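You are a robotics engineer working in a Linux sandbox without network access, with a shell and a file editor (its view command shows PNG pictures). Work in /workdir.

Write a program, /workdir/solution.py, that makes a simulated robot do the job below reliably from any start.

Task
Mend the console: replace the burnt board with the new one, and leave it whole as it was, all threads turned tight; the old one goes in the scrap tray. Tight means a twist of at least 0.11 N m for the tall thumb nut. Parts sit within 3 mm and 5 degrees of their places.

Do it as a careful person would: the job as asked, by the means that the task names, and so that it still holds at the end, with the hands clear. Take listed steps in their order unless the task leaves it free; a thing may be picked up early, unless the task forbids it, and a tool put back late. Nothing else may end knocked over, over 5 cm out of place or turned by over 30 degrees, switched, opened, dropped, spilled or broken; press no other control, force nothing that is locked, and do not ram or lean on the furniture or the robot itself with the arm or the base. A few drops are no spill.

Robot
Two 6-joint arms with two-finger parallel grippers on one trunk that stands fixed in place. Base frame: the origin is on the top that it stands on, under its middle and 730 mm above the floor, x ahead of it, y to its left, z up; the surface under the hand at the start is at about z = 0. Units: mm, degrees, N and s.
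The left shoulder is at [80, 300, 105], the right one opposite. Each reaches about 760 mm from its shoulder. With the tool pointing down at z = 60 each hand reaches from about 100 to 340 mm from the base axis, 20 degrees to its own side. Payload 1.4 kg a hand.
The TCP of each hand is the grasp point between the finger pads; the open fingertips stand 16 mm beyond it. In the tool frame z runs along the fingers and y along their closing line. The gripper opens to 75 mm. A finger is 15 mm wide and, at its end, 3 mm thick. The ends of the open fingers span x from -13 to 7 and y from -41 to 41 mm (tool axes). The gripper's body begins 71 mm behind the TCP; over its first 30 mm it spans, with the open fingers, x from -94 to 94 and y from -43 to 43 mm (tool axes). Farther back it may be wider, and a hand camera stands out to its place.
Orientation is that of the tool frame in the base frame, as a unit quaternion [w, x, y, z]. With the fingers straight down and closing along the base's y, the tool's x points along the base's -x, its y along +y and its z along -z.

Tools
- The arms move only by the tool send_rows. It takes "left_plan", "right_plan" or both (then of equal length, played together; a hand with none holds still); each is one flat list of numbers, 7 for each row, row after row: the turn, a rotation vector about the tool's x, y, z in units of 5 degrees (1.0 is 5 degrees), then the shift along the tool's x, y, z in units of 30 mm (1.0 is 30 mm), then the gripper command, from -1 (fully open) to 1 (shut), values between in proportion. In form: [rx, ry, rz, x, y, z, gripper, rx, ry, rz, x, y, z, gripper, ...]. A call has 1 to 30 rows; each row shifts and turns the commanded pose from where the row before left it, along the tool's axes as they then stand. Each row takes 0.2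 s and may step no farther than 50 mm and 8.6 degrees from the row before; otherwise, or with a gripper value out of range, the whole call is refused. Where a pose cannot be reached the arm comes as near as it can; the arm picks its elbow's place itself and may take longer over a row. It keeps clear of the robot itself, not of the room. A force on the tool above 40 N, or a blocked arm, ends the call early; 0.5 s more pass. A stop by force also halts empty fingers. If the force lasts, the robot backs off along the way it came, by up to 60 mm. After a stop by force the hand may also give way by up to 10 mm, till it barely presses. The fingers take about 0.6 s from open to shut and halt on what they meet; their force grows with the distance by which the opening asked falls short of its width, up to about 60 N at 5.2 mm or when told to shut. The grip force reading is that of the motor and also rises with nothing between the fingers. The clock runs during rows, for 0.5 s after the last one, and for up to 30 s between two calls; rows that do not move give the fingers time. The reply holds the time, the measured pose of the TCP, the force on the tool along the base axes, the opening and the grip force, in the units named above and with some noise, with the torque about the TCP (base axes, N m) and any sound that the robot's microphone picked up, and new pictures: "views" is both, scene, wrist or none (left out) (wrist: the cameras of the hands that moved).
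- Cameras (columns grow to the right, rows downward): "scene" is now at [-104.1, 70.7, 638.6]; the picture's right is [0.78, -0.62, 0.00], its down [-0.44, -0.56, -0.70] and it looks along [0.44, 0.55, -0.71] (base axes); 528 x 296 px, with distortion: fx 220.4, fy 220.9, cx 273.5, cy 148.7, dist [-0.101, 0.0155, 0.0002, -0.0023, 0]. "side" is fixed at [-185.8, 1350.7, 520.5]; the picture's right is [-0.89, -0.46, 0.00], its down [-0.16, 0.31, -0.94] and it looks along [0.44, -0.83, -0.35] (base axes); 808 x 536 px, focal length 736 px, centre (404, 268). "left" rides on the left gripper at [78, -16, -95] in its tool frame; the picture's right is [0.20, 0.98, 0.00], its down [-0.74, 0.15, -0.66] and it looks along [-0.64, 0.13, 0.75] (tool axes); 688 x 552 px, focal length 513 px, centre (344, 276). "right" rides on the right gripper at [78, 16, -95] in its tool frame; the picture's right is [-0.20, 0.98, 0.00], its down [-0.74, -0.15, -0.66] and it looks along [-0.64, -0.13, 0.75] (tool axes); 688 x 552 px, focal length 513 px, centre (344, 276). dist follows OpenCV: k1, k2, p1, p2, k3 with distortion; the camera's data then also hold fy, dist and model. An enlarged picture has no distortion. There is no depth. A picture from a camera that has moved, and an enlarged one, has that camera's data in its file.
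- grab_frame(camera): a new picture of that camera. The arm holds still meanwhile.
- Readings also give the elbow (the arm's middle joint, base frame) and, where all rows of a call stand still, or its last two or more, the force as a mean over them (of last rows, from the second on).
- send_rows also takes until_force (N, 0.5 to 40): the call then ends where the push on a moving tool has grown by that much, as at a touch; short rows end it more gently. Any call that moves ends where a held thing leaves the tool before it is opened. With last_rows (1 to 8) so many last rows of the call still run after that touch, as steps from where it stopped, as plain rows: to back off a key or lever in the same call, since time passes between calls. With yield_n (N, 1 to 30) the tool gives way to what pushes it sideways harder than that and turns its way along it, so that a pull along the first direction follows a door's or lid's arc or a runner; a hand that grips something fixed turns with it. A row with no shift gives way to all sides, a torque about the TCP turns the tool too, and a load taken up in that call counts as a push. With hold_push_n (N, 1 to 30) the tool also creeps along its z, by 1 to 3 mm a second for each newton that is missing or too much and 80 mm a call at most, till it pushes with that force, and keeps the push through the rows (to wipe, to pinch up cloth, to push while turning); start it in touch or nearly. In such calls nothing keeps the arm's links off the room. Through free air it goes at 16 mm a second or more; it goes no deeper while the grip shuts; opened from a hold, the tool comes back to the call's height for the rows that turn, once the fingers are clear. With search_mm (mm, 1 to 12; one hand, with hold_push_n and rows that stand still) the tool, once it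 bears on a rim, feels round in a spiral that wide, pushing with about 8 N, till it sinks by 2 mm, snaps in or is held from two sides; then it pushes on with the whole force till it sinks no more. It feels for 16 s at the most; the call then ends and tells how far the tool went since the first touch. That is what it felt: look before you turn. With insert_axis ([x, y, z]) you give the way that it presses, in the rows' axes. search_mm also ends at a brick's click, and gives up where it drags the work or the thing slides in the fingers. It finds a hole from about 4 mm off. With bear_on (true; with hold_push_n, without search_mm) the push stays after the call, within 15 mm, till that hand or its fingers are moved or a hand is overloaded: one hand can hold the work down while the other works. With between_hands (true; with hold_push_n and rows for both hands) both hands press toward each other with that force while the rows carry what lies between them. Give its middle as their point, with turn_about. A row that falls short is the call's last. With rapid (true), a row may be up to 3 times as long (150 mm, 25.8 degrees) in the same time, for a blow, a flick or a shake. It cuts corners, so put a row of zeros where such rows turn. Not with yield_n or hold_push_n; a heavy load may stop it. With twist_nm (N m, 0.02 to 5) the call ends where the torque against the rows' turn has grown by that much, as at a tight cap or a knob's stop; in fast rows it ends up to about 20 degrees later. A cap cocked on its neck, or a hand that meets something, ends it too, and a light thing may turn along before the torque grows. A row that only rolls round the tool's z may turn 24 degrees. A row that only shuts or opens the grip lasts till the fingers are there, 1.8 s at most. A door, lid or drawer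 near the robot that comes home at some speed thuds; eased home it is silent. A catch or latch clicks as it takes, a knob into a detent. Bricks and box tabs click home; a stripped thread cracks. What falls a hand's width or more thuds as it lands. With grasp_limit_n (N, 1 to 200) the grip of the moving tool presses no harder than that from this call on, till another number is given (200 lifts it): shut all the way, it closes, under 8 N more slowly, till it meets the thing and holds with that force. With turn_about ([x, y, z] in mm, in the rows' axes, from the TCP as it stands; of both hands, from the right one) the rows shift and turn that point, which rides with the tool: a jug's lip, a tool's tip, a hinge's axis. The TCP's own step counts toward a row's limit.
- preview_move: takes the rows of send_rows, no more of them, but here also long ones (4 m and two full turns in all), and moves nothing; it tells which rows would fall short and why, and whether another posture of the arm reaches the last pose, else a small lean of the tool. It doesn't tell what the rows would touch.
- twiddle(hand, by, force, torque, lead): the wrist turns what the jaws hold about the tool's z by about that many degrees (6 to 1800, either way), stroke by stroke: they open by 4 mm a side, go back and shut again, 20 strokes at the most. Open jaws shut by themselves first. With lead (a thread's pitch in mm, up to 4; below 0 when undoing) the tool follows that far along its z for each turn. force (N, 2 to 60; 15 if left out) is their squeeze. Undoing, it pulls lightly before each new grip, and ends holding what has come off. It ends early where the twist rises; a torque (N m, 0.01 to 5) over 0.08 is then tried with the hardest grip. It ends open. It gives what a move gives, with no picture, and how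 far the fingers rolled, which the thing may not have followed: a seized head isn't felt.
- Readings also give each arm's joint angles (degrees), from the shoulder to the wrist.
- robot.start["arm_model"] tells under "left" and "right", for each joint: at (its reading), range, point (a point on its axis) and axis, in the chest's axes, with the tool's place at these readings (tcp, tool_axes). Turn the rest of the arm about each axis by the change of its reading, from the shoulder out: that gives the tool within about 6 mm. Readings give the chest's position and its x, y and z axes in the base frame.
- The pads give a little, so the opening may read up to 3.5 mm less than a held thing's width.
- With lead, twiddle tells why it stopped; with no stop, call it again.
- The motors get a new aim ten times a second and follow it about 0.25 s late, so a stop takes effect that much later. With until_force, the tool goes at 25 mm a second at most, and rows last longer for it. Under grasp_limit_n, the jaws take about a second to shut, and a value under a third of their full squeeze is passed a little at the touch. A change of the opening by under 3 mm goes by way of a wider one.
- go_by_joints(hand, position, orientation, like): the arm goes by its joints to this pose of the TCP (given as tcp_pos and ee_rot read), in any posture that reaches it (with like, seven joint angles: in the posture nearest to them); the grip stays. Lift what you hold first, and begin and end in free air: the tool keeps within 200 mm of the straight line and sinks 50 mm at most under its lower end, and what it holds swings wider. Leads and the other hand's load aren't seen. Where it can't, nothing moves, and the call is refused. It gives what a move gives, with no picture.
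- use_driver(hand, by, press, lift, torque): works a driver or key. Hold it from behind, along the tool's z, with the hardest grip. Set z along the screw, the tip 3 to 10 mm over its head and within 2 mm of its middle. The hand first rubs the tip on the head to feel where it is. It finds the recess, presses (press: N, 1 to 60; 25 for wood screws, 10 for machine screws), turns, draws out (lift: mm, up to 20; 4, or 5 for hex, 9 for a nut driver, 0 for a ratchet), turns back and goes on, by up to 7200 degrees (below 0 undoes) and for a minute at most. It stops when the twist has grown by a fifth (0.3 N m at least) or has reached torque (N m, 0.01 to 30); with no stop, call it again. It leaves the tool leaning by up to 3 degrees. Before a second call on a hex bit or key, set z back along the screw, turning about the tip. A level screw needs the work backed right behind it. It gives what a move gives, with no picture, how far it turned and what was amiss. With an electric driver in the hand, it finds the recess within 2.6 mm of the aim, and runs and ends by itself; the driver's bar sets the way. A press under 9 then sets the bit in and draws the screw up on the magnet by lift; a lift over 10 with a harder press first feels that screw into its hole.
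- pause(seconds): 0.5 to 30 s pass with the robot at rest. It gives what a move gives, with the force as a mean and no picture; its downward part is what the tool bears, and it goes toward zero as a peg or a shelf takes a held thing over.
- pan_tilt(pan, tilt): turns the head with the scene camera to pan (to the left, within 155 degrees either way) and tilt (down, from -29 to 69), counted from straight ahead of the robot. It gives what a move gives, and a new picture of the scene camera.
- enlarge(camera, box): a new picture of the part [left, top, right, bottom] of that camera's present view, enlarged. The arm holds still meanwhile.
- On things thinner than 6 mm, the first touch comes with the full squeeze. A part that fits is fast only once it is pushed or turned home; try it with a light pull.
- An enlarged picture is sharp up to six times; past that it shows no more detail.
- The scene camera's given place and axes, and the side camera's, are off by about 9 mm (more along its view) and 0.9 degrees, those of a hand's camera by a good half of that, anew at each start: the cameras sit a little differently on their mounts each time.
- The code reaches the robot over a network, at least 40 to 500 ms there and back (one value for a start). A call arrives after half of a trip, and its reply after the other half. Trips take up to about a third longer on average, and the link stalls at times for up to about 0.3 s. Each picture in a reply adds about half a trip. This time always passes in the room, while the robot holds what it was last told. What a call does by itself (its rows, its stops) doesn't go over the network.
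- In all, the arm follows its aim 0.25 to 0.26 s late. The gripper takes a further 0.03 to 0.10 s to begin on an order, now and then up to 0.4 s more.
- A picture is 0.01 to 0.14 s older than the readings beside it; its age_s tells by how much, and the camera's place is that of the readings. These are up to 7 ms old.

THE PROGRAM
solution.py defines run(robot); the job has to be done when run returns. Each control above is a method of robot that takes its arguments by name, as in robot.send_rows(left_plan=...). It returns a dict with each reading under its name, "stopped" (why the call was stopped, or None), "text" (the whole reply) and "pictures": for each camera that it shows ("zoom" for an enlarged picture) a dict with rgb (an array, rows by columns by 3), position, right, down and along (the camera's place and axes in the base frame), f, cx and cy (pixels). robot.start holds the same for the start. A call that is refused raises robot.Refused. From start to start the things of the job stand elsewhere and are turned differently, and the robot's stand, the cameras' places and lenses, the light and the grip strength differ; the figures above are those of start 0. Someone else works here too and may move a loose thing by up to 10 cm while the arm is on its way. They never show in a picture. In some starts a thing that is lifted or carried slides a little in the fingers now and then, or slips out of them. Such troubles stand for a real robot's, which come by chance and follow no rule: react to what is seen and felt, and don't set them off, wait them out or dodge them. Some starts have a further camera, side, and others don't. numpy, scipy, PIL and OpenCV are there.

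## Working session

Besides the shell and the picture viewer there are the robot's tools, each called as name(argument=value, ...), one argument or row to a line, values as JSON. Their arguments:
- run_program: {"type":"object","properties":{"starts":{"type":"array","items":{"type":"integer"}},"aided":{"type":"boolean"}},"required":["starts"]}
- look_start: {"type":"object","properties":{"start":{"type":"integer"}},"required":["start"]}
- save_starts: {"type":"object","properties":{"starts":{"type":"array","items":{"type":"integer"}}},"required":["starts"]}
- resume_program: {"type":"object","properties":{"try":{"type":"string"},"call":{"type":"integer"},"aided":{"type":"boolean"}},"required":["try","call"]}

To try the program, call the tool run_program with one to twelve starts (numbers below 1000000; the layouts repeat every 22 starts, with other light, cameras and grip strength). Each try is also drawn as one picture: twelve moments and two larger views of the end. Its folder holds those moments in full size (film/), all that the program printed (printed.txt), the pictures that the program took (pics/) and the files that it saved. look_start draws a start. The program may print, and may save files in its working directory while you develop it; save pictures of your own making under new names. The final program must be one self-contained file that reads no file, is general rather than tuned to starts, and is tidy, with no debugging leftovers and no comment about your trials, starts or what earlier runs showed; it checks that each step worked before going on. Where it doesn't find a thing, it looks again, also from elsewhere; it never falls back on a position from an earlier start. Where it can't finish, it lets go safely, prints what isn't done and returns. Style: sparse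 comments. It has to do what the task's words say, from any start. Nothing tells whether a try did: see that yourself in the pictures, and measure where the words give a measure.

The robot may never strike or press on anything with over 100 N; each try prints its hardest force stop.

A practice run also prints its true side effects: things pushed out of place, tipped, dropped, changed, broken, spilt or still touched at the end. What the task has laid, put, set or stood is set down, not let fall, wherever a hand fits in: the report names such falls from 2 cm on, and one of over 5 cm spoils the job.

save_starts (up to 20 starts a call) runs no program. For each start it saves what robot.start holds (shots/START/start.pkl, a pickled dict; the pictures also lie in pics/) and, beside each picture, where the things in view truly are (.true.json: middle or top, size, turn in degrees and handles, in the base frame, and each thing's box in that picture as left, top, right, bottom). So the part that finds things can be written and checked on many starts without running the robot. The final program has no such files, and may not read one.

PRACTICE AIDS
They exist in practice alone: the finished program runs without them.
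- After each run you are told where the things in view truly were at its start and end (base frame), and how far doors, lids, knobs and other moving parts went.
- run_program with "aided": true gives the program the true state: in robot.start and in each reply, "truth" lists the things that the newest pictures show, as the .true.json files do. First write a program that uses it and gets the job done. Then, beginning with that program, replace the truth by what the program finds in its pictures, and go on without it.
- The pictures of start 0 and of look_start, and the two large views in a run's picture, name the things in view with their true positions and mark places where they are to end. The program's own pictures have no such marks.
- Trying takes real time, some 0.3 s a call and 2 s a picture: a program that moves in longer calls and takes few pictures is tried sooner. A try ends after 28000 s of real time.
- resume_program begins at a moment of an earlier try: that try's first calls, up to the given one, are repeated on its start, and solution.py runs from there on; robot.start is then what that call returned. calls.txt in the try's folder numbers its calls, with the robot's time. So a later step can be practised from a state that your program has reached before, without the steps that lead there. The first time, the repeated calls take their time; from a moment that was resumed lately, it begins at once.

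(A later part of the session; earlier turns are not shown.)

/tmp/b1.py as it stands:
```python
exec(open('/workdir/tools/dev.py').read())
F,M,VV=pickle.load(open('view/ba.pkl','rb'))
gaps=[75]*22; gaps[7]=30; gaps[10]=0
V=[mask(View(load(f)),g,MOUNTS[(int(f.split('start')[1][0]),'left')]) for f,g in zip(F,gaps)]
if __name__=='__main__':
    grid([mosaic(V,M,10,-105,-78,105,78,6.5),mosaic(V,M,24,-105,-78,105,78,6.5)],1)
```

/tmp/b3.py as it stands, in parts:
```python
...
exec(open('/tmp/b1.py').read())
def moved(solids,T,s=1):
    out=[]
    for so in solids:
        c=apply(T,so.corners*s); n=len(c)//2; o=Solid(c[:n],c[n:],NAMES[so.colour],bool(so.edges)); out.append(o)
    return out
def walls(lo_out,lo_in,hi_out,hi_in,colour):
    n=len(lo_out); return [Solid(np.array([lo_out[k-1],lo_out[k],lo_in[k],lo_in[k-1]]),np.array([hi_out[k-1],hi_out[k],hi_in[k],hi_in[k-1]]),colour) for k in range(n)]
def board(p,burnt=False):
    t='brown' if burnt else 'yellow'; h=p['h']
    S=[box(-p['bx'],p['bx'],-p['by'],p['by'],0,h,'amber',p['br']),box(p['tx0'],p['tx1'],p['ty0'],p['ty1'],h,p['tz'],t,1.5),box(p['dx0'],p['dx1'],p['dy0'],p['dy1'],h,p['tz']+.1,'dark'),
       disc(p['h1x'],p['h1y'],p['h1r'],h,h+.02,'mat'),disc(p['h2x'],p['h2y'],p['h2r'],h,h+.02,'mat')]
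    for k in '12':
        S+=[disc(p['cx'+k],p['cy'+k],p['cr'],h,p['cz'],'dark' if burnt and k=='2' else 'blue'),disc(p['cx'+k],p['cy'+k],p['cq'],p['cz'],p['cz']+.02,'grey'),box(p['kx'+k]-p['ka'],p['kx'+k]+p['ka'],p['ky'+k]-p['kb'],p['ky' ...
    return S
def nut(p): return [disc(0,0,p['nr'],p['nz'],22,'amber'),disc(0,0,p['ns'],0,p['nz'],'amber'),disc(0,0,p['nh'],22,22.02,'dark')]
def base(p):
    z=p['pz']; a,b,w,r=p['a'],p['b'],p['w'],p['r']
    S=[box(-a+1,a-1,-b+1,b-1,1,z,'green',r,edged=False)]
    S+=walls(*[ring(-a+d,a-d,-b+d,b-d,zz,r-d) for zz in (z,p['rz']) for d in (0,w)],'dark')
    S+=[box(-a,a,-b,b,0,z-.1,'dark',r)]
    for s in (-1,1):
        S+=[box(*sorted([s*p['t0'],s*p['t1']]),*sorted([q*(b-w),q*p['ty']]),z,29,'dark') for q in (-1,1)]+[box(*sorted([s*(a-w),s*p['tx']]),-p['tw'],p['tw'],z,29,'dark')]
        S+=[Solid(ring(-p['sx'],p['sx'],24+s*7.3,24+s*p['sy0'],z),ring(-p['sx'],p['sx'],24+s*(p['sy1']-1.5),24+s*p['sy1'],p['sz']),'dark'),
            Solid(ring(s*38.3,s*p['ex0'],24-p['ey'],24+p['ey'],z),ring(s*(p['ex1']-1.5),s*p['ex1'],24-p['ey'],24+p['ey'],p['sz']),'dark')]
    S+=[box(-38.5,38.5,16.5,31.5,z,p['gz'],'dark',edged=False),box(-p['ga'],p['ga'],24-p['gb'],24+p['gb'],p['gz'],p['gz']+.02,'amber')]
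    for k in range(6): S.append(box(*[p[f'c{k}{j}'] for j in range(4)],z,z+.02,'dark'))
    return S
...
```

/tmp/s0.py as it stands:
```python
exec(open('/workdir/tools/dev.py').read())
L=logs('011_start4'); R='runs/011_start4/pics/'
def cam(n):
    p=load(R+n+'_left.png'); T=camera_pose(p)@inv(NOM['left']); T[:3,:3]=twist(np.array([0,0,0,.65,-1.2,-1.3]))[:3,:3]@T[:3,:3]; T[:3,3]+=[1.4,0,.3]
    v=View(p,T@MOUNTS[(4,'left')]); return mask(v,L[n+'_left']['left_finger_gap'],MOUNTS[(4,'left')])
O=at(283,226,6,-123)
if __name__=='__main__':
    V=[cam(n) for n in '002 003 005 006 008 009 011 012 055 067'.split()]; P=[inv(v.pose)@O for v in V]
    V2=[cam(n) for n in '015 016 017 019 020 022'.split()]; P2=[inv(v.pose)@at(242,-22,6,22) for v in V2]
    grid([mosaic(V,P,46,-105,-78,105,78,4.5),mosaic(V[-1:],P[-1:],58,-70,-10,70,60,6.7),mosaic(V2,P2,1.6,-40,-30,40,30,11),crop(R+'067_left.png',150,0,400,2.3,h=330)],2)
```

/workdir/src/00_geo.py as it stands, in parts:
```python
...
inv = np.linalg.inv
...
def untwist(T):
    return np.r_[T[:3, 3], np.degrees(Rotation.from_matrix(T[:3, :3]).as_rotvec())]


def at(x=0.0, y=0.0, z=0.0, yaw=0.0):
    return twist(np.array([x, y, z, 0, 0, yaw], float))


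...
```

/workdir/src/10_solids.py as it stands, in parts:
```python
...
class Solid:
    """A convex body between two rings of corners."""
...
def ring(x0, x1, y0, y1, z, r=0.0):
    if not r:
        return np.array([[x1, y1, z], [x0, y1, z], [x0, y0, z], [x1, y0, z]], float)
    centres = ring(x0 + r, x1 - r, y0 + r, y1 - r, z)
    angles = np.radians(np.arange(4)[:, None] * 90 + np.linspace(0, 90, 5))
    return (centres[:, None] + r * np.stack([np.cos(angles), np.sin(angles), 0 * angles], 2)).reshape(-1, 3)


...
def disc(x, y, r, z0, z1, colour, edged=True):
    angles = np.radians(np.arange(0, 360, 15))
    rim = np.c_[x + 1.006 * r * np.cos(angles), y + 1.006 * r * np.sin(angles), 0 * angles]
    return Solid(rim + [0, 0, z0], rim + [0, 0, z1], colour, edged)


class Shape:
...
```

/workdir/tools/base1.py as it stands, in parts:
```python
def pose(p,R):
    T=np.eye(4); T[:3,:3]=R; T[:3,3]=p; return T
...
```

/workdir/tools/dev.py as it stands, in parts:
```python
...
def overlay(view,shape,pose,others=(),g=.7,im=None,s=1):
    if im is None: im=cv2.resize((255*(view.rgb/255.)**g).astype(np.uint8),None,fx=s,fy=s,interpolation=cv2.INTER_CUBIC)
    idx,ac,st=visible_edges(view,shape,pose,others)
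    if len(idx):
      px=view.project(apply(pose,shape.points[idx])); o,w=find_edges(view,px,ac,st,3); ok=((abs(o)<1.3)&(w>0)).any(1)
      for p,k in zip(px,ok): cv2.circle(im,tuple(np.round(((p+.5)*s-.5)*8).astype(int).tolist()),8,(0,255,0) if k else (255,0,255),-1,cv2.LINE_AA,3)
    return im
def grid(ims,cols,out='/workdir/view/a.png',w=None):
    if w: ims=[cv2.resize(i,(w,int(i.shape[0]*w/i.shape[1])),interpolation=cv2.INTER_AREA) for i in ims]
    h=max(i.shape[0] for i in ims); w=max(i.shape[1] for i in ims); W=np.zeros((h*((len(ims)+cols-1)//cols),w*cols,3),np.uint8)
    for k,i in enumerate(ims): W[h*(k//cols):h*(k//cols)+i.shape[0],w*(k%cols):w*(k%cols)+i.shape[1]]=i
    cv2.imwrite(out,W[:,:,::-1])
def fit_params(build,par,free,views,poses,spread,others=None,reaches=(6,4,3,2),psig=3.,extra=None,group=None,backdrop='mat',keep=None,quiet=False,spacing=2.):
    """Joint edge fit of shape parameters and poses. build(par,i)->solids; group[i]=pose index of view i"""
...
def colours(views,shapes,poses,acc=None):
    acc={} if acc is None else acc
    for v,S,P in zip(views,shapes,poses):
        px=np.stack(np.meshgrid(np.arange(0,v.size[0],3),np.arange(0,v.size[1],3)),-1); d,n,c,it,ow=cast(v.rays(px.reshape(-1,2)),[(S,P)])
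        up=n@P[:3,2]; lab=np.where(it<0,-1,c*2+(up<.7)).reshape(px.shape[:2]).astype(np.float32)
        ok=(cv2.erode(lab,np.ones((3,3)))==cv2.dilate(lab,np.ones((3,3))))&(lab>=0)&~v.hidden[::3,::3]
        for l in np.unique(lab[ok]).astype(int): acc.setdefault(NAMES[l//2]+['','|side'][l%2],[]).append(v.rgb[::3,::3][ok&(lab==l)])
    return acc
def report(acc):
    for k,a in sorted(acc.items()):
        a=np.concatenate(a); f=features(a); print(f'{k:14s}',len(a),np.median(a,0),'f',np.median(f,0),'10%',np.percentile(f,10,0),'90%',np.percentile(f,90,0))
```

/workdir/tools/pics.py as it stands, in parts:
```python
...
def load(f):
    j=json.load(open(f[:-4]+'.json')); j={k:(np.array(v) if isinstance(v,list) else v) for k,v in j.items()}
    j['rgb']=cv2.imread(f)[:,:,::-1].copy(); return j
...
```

View /workdir/view/a.png

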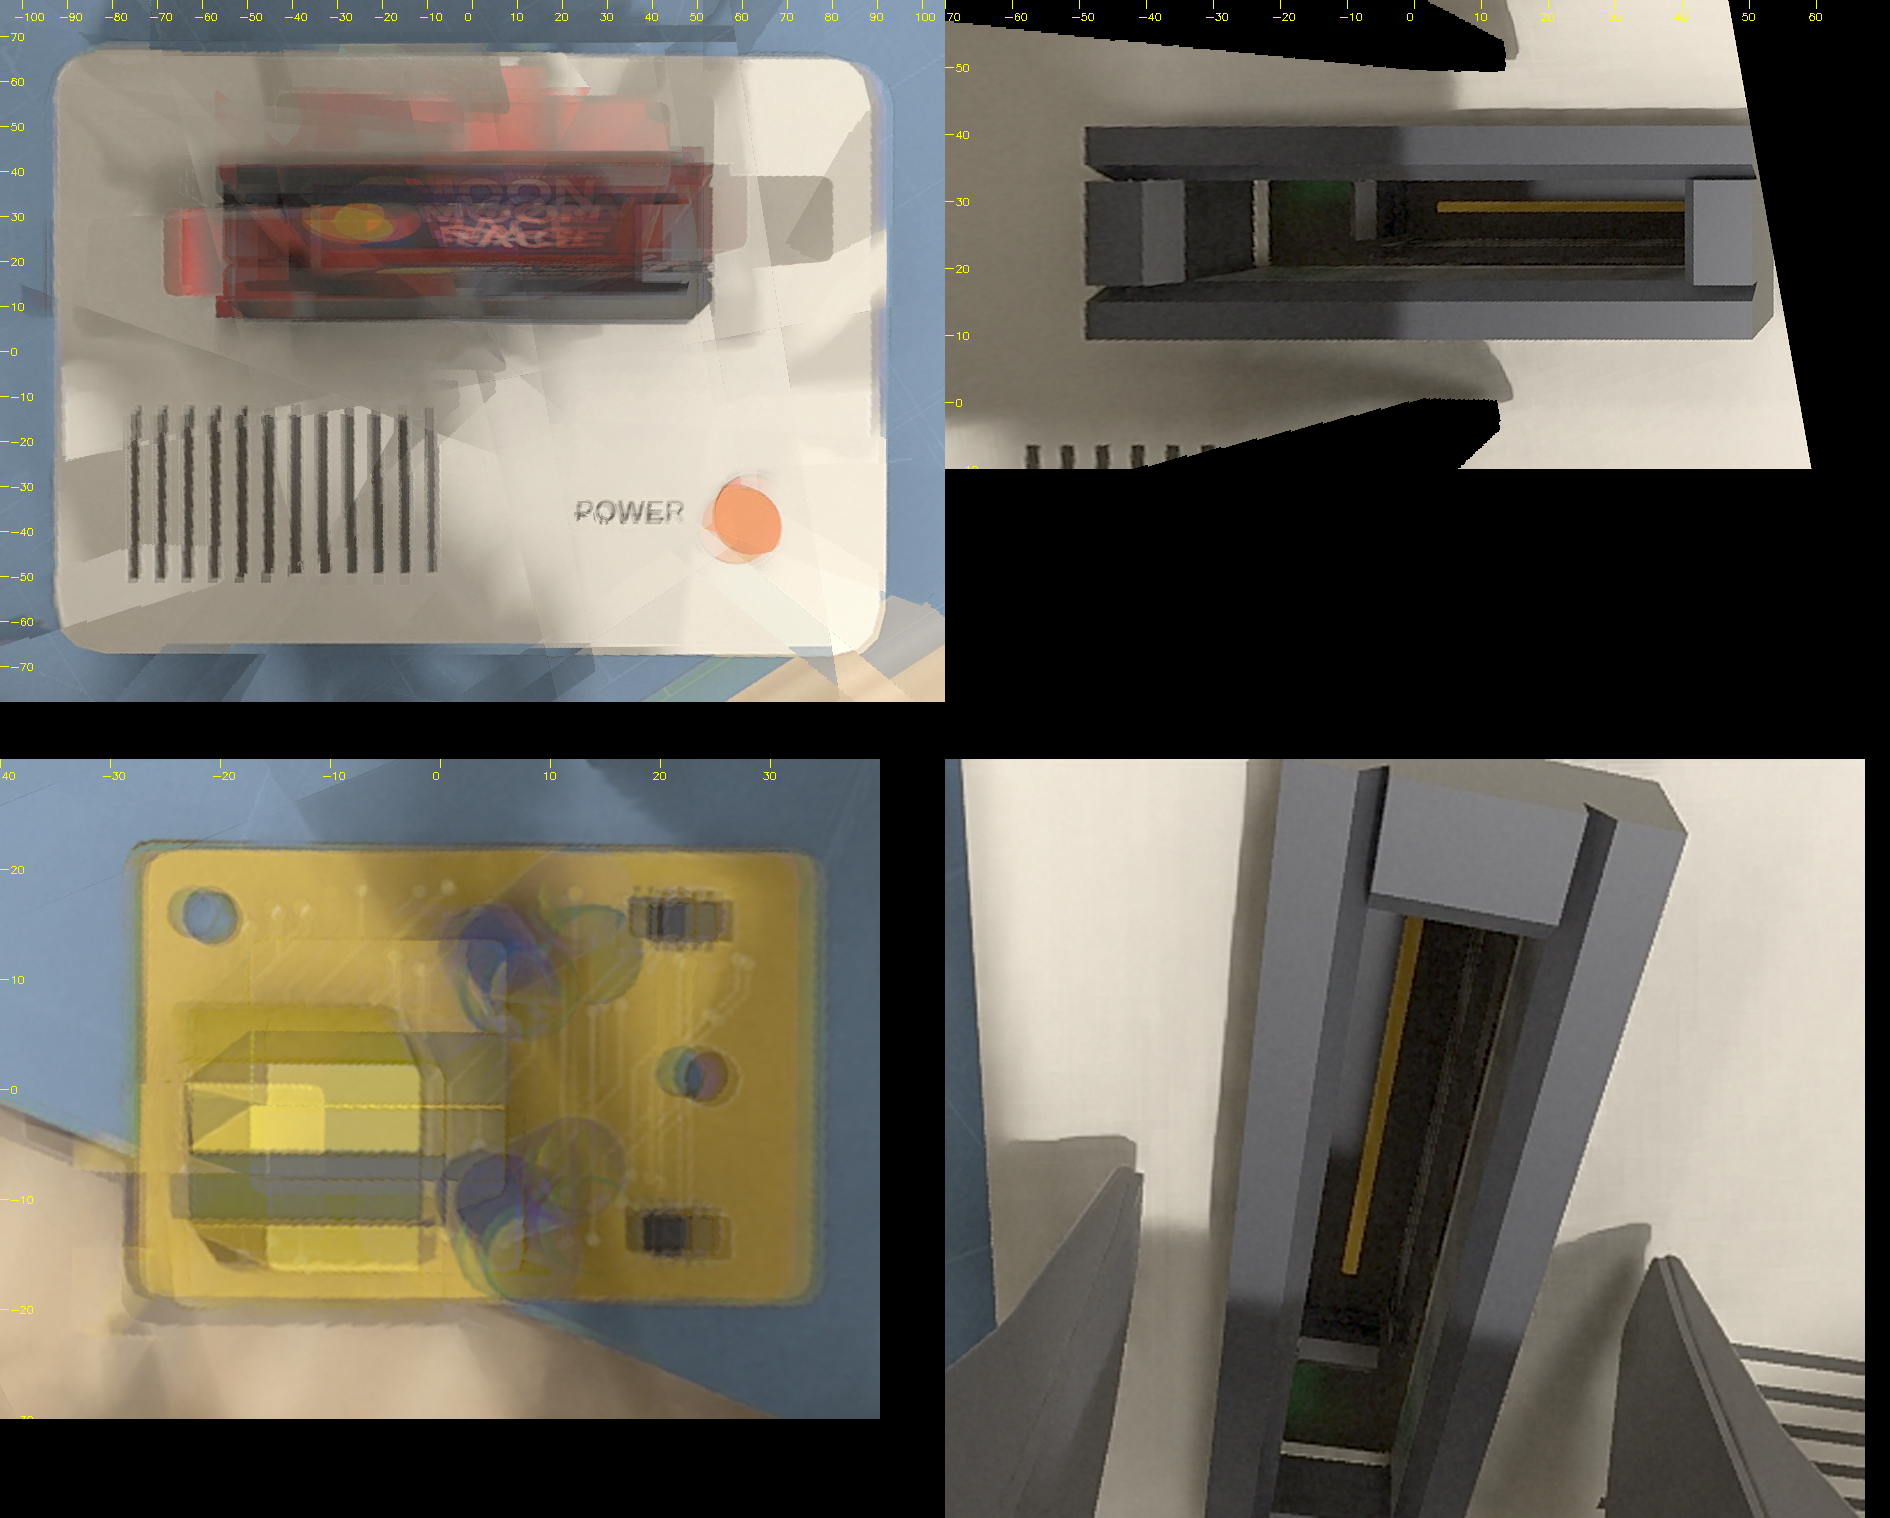

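```bash
cd /workdir; export OMP_NUM_THREADS=1; cat > /tmp/s1.py <<'E'
__name__='x'
exec(open('/tmp/s0.py').read())
exec('def moved'+open('/tmp/b3.py').read().split('def moved')[1].split('def base')[0])
def shell(p):
    z=p['z']; S=[Solid(ring(-95,95,-68,68,0,12),ring(-p['a'],p['a'],-p['b'],p['b'],z,p['r']),'cream')]
    for s in (-1,1):
        S+=[Solid(ring(-p['cx'],p['cx'],24+s*p['i0'],24+s*p['cy'],z),ring(-p['cx'],p['cx'],24+s*p['i1'],24+s*p['cy'],34),'dark'),box(*sorted([s*p['e'],s*p['cx']]),24-7.7,24+7.7,z,34,'dark')]
    S+=[box(-41,41,15,33,z,z+.02,'dark',edged=False),disc(p['bx'],p['by'],p['br'],z,z+p['bh'],'orange')]
    S+=[box(p['g0']+k*p['gp']-p['gw'],p['g0']+k*p['gp']+p['gw'],p['gy0'],p['gy1'],z,z+.02,'dark') for k in range(12)]
    return S
def cartridge(p):
    lab=lambda x0,x1,z0,z1,y: np.array([[x0,y,z0],[x1,y,z0],[x1,y,z1],[x0,y,z1]])
    a=np.radians(np.arange(0,360,20)); dot=lambda y: np.c_[p['dx']+p['dr']*np.cos(a),0*a+y,p['dz']+p['dr']*np.sin(a)]
    return [box(-p['ka'],p['ka'],-p['kb'],p['kb'],0,p['kz'],'red',p['kr']),Solid(lab(-p['la'],p['la'],p['l0'],p['l1'],-p['kb']),lab(-p['la'],p['la'],p['l0'],p['l1'],-p['kb']-.05),'navy'),Solid(dot(-p['kb']),dot(-p['kb']-.1),'yellow')]
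par=dict(z=22,a=92,b=65.5,r=10,cx=50,cy=15.75,i0=7.7,i1=10,e=41,bx=61,by=-37,br=9,bh=.3,g0=-75,gp=6,gw=1,gy0=-50,gy1=-14,ka=38,kb=7,kz=78,kr=1.5,la=31,l0=47,l1=72,dx=-21,dz=60,dr=8)
def whole(p,i): return shell(p)+(moved(cartridge(p),at(0,24,-12)) if i else [])
ns='002 003 005 006 008 009 011 012 055 067 068 070 071 075 076'.split()
V=[cam(n) for n in ns]; P=[inv(v.pose)@O@at(0,0,24) for v in V]; ex=[1]*9+[0]*6
P[11]=P[12]=P[10]
for k in (13,14): P[k]=inv(V[k].pose)@inv(cam('074').pose@np.eye(4))@np.eye(4) if 0 else inv(V[k].pose)@cam('074').pose@P[10]
_,P=fit_params(whole,par,[],V,P,[3,3,2,.5,.5,1],extra=ex,reaches=(12,8,5))
par,P=fit_params(whole,par,[k for k in par if k not in('cy','kz','z')],V,P,[3,3,2,.5,.5,1],extra=ex,reaches=(10,8,5,4,3,2),psig=2)
pickle.dump((par,P),open('/tmp/s1.pkl','wb'))
S=[Shape(whole(par,e)) for e in ex]
grid([overlay(V[i],S[i],P[i])[:400] for i in (0,1,2,3,4,6,9,11,13)],3)
report(colours(V,S,P))
E
time python3 /tmp/s1.py
```

```text
share [0.49 0.47 0.72 0.69 0.48 0.54 0.38 0.75 0.69 0.73 0.72 0.65 0.69 0.67 0.66]
a=92.57(0.08), b=66.74(0.05), r=11.48(0.18), cx=49.32(0.05), i0=3.92(0.75), i1=9.44(0.05), e=40.40(0.14), bx=61.00(2.00), by=-37.00(2.00), br=9.00(2.00), bh=0.30(2.00), g0=-75.03(0.07), gp=5.89(0.01), gw=1.08(0.01), gy0=-50.79(0.07), gy1=-13.39(0.06), ka=37.26(0.05), kb=6.91(0.01), kr=0.20(0.04), la=31.16(0.05), l0=48.02(0.09), l1=74.94(0.07), dx=-19.99(0.09), dz=61.60(0.12), dr=8.55(0.07)
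share [0.87 0.79 0.84 0.94 0.91 0.88 0.63 0.82 0.69 0.82 0.86 0.79 0.82 0.81 0.65]
cream          127537 [183. 172. 151.] f [2.32 0.13 0.03] 10% [1.93 0.12 0.02] 90% [2.42 0.2  0.04]
dark           18852 [50. 49. 50.] f [ 1.81  0.   -0.01] 10% [ 1.23 -0.02 -0.03] 90% [2.01 0.2  0.04]
dark|side      8253 [25. 23. 21.] f [1.52 0.13 0.02] 10% [ 1.1  -0.   -0.03] 90% [1.96 0.32 0.08]
navy|side      2372 [29. 30. 44.] f [ 1.66 -0.19 -0.1 ] 10% [ 1.44 -0.29 -0.14] 90% [2.23 0.05 0.01]
orange         1284 [232. 122.  69.] f [ 2.2   0.81 -0.04] 10% [ 2.08  0.64 -0.06] 90% [ 2.29  0.98 -0.  ]
red            9709 [171.  59.  51.] f [ 2.01  0.81 -0.35] 10% [ 1.57  0.66 -0.37] 90% [ 2.09  0.9  -0.3 ]
red|side       1675 [90. 36. 29.] f [ 1.78  0.75 -0.28] 10% [ 1.49  0.59 -0.33] 90% [ 1.9   0.84 -0.21]
yellow|side    367 [150. 112.  14.] f [1.92 1.43 0.6 ] 10% [1.68 1.35 0.55] 90% [1.96 1.52 0.64]
real	0m7.843s
user	0m7.477s
sys	0m0.360s
```

View /workdir/view/a.png

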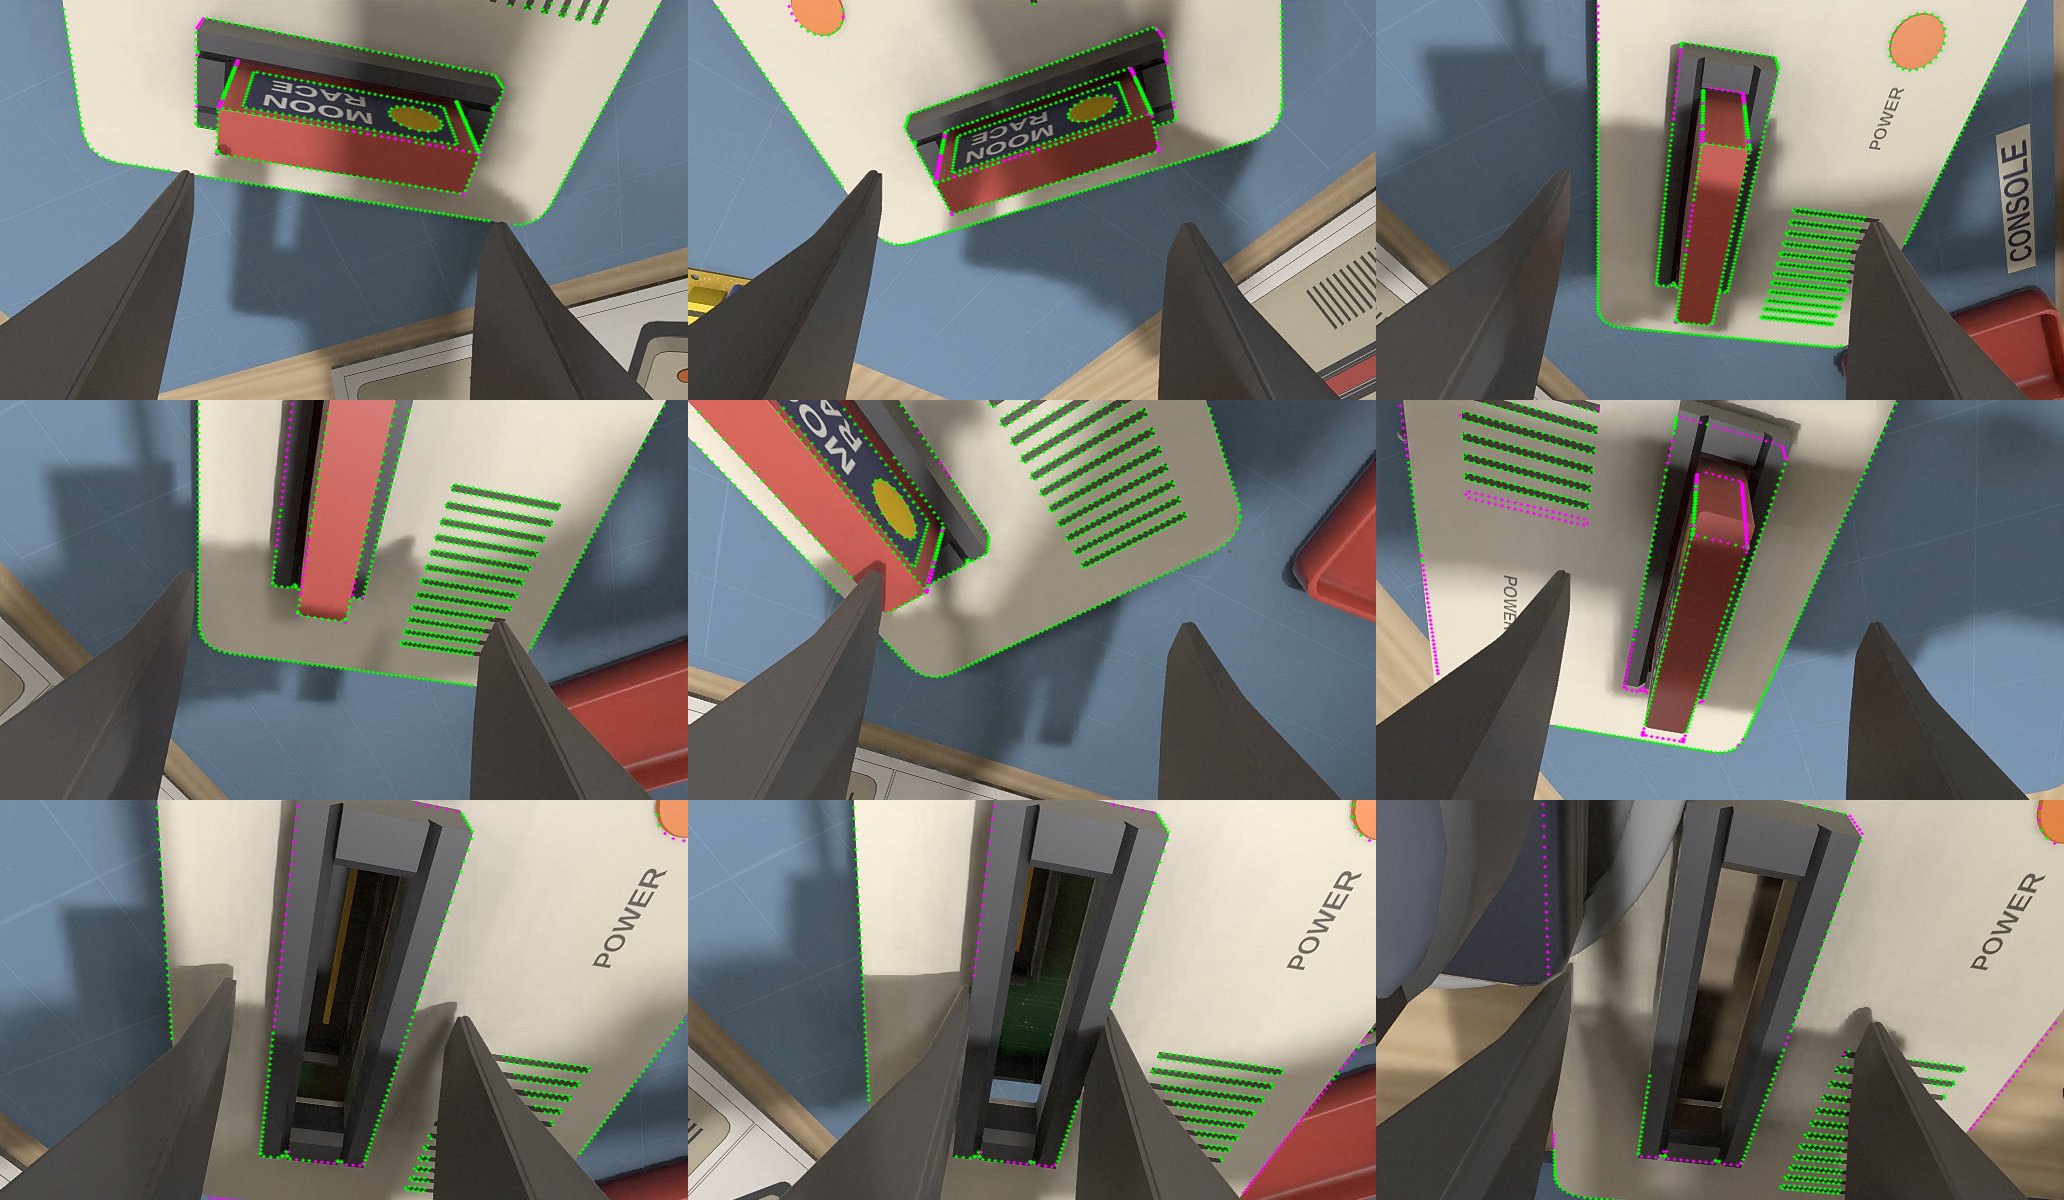

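```bash
cd /workdir; export OMP_NUM_THREADS=1; cat > /tmp/s2.py <<'E'
exec(open('/tmp/s1.py').read().split("_,P=fit_params")[0])
par0,P0=pickle.load(open('/tmp/s1.pkl','rb'))
def shell(p):
    z=p['z']; S=[box(-p['a'],p['a'],-p['b'],p['b'],0,z,'cream',p['r'])]
    for s in (-1,1):
        S+=[box(-p['cx'],p['cx'],*sorted([24+s*7.7,24+s*p['cy']]),z,p['ct'],'dark'),box(*sorted([s*41,s*p['cx']]),24-7.7,24+7.7,z,p['ct'],'dark')]
    S+=[box(-41,41,15,33,z,z+.02,'dark',edged=False),disc(p['ux'],p['uy'],p['ur'],z,z+.02,'orange')]
    S+=[box(p['g0']+k*p['gp']-p['gw'],p['g0']+k*p['gp']+p['gw'],p['gy0'],p['gy1'],z,z+.02,'dark',edged=k in (0,11)) for k in range(12)]
    return S
par.update(a=95,b=68,r=11.7,ct=34,ux=62,uy=-37.5,ur=9,g0=-76.4,gp=6,gy0=-51.7,gy1=-13.6,la=31.7,l0=48.5,l1=75,dx=-20.3,dz=62,dr=8.6,kr=1)
P=[p.copy() for p in P0]; P[6]=P[6]@at(-5.9,0,0)
for p in P: p[:3,3]=(p[:3,3]+p[:3,2]*22)*1.018-p[:3,2]*22
_,P=fit_params(whole,par,[],V,P,[3,3,2,.5,.5,1],extra=ex,reaches=(8,5))
par,P=fit_params(whole,par,'a r cx cy ct ux uy ur g0 gp gw gy0 gy1 ka kb kz la l0 l1 dx dz dr'.split(),V,P,[3,3,2,.5,.5,1],extra=ex,reaches=(5,4,3,2),psig=2)
for v,p in zip(V[:11],P): print(untwist(inv(O)@v.pose@p))
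S=[Shape(whole(par,e)) for e in ex]
ims=[overlay(V[i],S[i],P[i])[:400] for i in (2,6,9)]
# board
bp=dict(bx=30,by=20,br=2.5,h=1.6,tx0=-26,tx1=-6,ty0=-15,ty1=5.5,tz=15.6,dx0=-26.5,dx1=-5.5,dy0=-7.5,dy1=-1.5,h1x=20,h1y=0,h1r=2.3,h2x=-24,h2y=14,h2r=2.5,cx1=2,cy1=11,cx2=2,cy2=-12,cr=4.3,cz=12.3,cq=3.3,kx1=19,ky1=14,kx2=19,ky2=-14,ka=3,kb=2)
V2=[cam(n) for n in '015 016 017 019 020 022'.split()]; P2=[inv(v.pose)@at(242,-22,6,22)@at(3,1,0) for v in V2]
bd=lambda p,i: board(p)
_,P2=fit_params(bd,bp,[],V2,P2,[3,3,2,.5,.5,1],reaches=(12,8,5))
bp,P2=fit_params(bd,bp,[k for k in bp if k not in('bx','h')],V2,P2,[3,3,2,.5,.5,1],reaches=(5,4,3,2),psig=2,spacing=1.)
for v,p in zip(V2,P2): print(untwist(v.pose@p))
S2=Shape(board(bp)); report(colours(V2,[S2]*6,P2))
ims+=[overlay(V2[i],S2,P2[i],s=2)[y:y+480,x:x+688] for i,x,y in ((1,400,0),(4,350,100),(5,350,100))]
# tray
def tray(p,i):
    return [box(-p['fa'],p['fa'],-p['fb'],p['fb'],0,4,'red',edged=False)]+walls(ring(-p['a0'],p['a0'],-p['b0'],p['b0'],0,p['r']),ring(-61,61,-46,46,0,8),ring(-p['a'],p['a'],-p['b'],p['b'],22,p['r']),ring(-61,61,-46,46,22,8),'red')
tp=dict(fa=60,fb=45,a0=65,b0=50,a=65,b=50,r=12)
V3=[cam(n) for n in '025 026 058'.split()]; P3=[inv(v.pose)@at(222,438,6,-174) for v in V3]
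tp,P3=fit_params(tray,tp,'a0 b0 r'.split(),V3,P3,[3,3,2,.5,.5,1],reaches=(12,8,5,3))
S3=Shape(tray(tp,0)); ims+=[overlay(V3[i],S3,P3[i]) for i in range(3)]; report(colours(V3,[S3]*3,P3))
grid(ims,3)
E
time python3 /tmp/s2.py
```

```text
share [0.58 0.55 0.67 0.76 0.65 0.61 0.34 0.68 0.5  0.58 0.67 0.56 0.59 0.59 0.42]
a=94.91(0.05), r=11.44(0.17), cx=50.05(0.04), cy=16.01(0.02), ct=35.79(0.07), ux=62.09(0.06), uy=-38.08(0.06), ur=9.07(0.04), g0=-76.88(0.06), gp=6.01(0.01), gw=1.11(0.02), gy0=-51.99(0.12), gy1=-13.98(0.10), ka=38.33(0.04), kb=7.08(0.01), kz=79.30(0.07), la=31.88(0.05), l0=48.84(0.10), l1=76.24(0.10), dx=-20.49(0.06), dz=62.69(0.11), dr=8.67(0.05)
share [0.84 0.8  0.8  0.85 0.9  0.86 0.77 0.81 0.73 0.89 0.9  0.77 0.77 0.81 0.42]
[-0.88 -0.24 21.98 -0.05  0.1  -0.16]
[-1.25 -0.79 21.55 -0.17 -0.04 -0.33]
[-0.31  0.96 22.14  0.22 -0.11  0.11]
[ 0.24  1.46 21.56  0.23 -0.01 -0.07]
[-0.22  0.7  21.45  0.02  0.29  0.23]
[-1.99 -0.63 22.03 -0.35  0.08 -0.31]
[-2.81 -0.92 20.58 -0.12 -0.21  0.  ]
[-2.16 -0.81 20.77 -0.45 -0.12 -0.12]
[ 0.19  1.18 21.85  0.17 -0.28  0.09]
[ 0.36  1.29 21.7   0.12 -0.17  0.04]
[ 0.44  0.75 21.84  0.03 -0.15  0.02]

share [0.64 0.64 0.62 0.6  0.44 0.52]
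by=20.04(0.02), br=2.35(0.07), tx0=-26.03(0.03), tx1=-5.64(0.04), ty0=-14.46(0.05), ty1=5.90(0.04), tz=15.62(0.07), dx0=-26.22(0.07), dx1=-5.80(0.09), dy0=-6.72(0.04), dy1=-1.47(0.04), h1x=19.93(0.05), h1y=0.18(0.05), h1r=2.10(0.03), h2x=-24.12(0.05), h2y=14.04(0.05), h2r=2.23(0.03), cx1=1.98(0.04), cy1=10.94(0.03), cx2=2.00(0.03), cy2=-11.10(0.03), cr=4.32(0.01), cz=12.26(0.06), cq=3.25(0.02), kx1=18.30(0.07), ky1=14.07(0.07), kx2=18.21(0.07), ky2=-13.82(0.08), ka=2.82(0.05), kb=2.20(0.05)
share [0.78 0.85 0.87 0.74 0.71 0.74]
[242.24 -18.96   8.13   0.03   0.15  21.39]
[243.99 -18.85   8.17  -0.04  -0.04  21.71]
[243.55 -19.99   8.97  -0.1   -0.04  21.77]
[243.47 -20.57   8.36  -0.12   0.28  21.7 ]
[242.55 -19.82   7.61   0.08  -0.48  21.45]
[243.26 -20.06   7.1    0.08  -0.09  21.14]
amber          7609 [92. 69. 20.] f [1.82 0.98 0.34] 10% [1.53 0.81 0.26] 90% [2.14 1.21 0.43]
blue|side      212 [21. 22. 39.] f [ 1.55 -0.31 -0.14] 10% [ 1.41 -0.66 -0.18] 90% [ 1.82 -0.06 -0.08]
dark           548 [60. 59. 61.] f [ 1.89  0.   -0.02] 10% [ 1.35 -0.02 -0.03] 90% [1.95 0.14 0.02]
dark|side      52 [50.5 42.  30. ] f [1.72 0.31 0.04] 10% [1.7  0.25 0.02] 90% [1.76 0.34 0.06]
grey           202 [63.5 58.5 53. ] f [1.87 0.12 0.01] 10% [1.66 0.08 0.  ] 90% [2.06 0.2  0.04]
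mat            48 [ 72.5  89.5 107.5] f [ 2.05 -0.25  0.01] 10% [ 1.39 -0.28 -0.  ] 90% [ 2.1  -0.16  0.03]
yellow         1555 [243. 206.  45.] f [2.22 1.09 0.5 ] 10% [1.68 1.03 0.45] 90% [2.26 1.18 0.54]
yellow|side    594 [121.  87.  16.] f [1.87 1.22 0.5 ] 10% [1.35 0.49 0.1 ] 90% [1.99 1.36 0.59]
a0=66.10(0.83), b0=45.79(0.18), r=11.75(0.49)
share [0.33 0.33 0.92]
red            14522 [72. 20. 15.] f [ 1.6   0.92 -0.35] 10% [ 1.41  0.67 -0.4 ] 90% [ 1.92  1.08 -0.3 ]
red|side       2726 [64. 14.  9.] f [ 1.49  1.11 -0.42] 10% [ 1.29  0.8  -0.52] 90% [ 1.63  1.28 -0.36]
real	0m6.877s
user	0m6.458s
sys	0m0.396s
```

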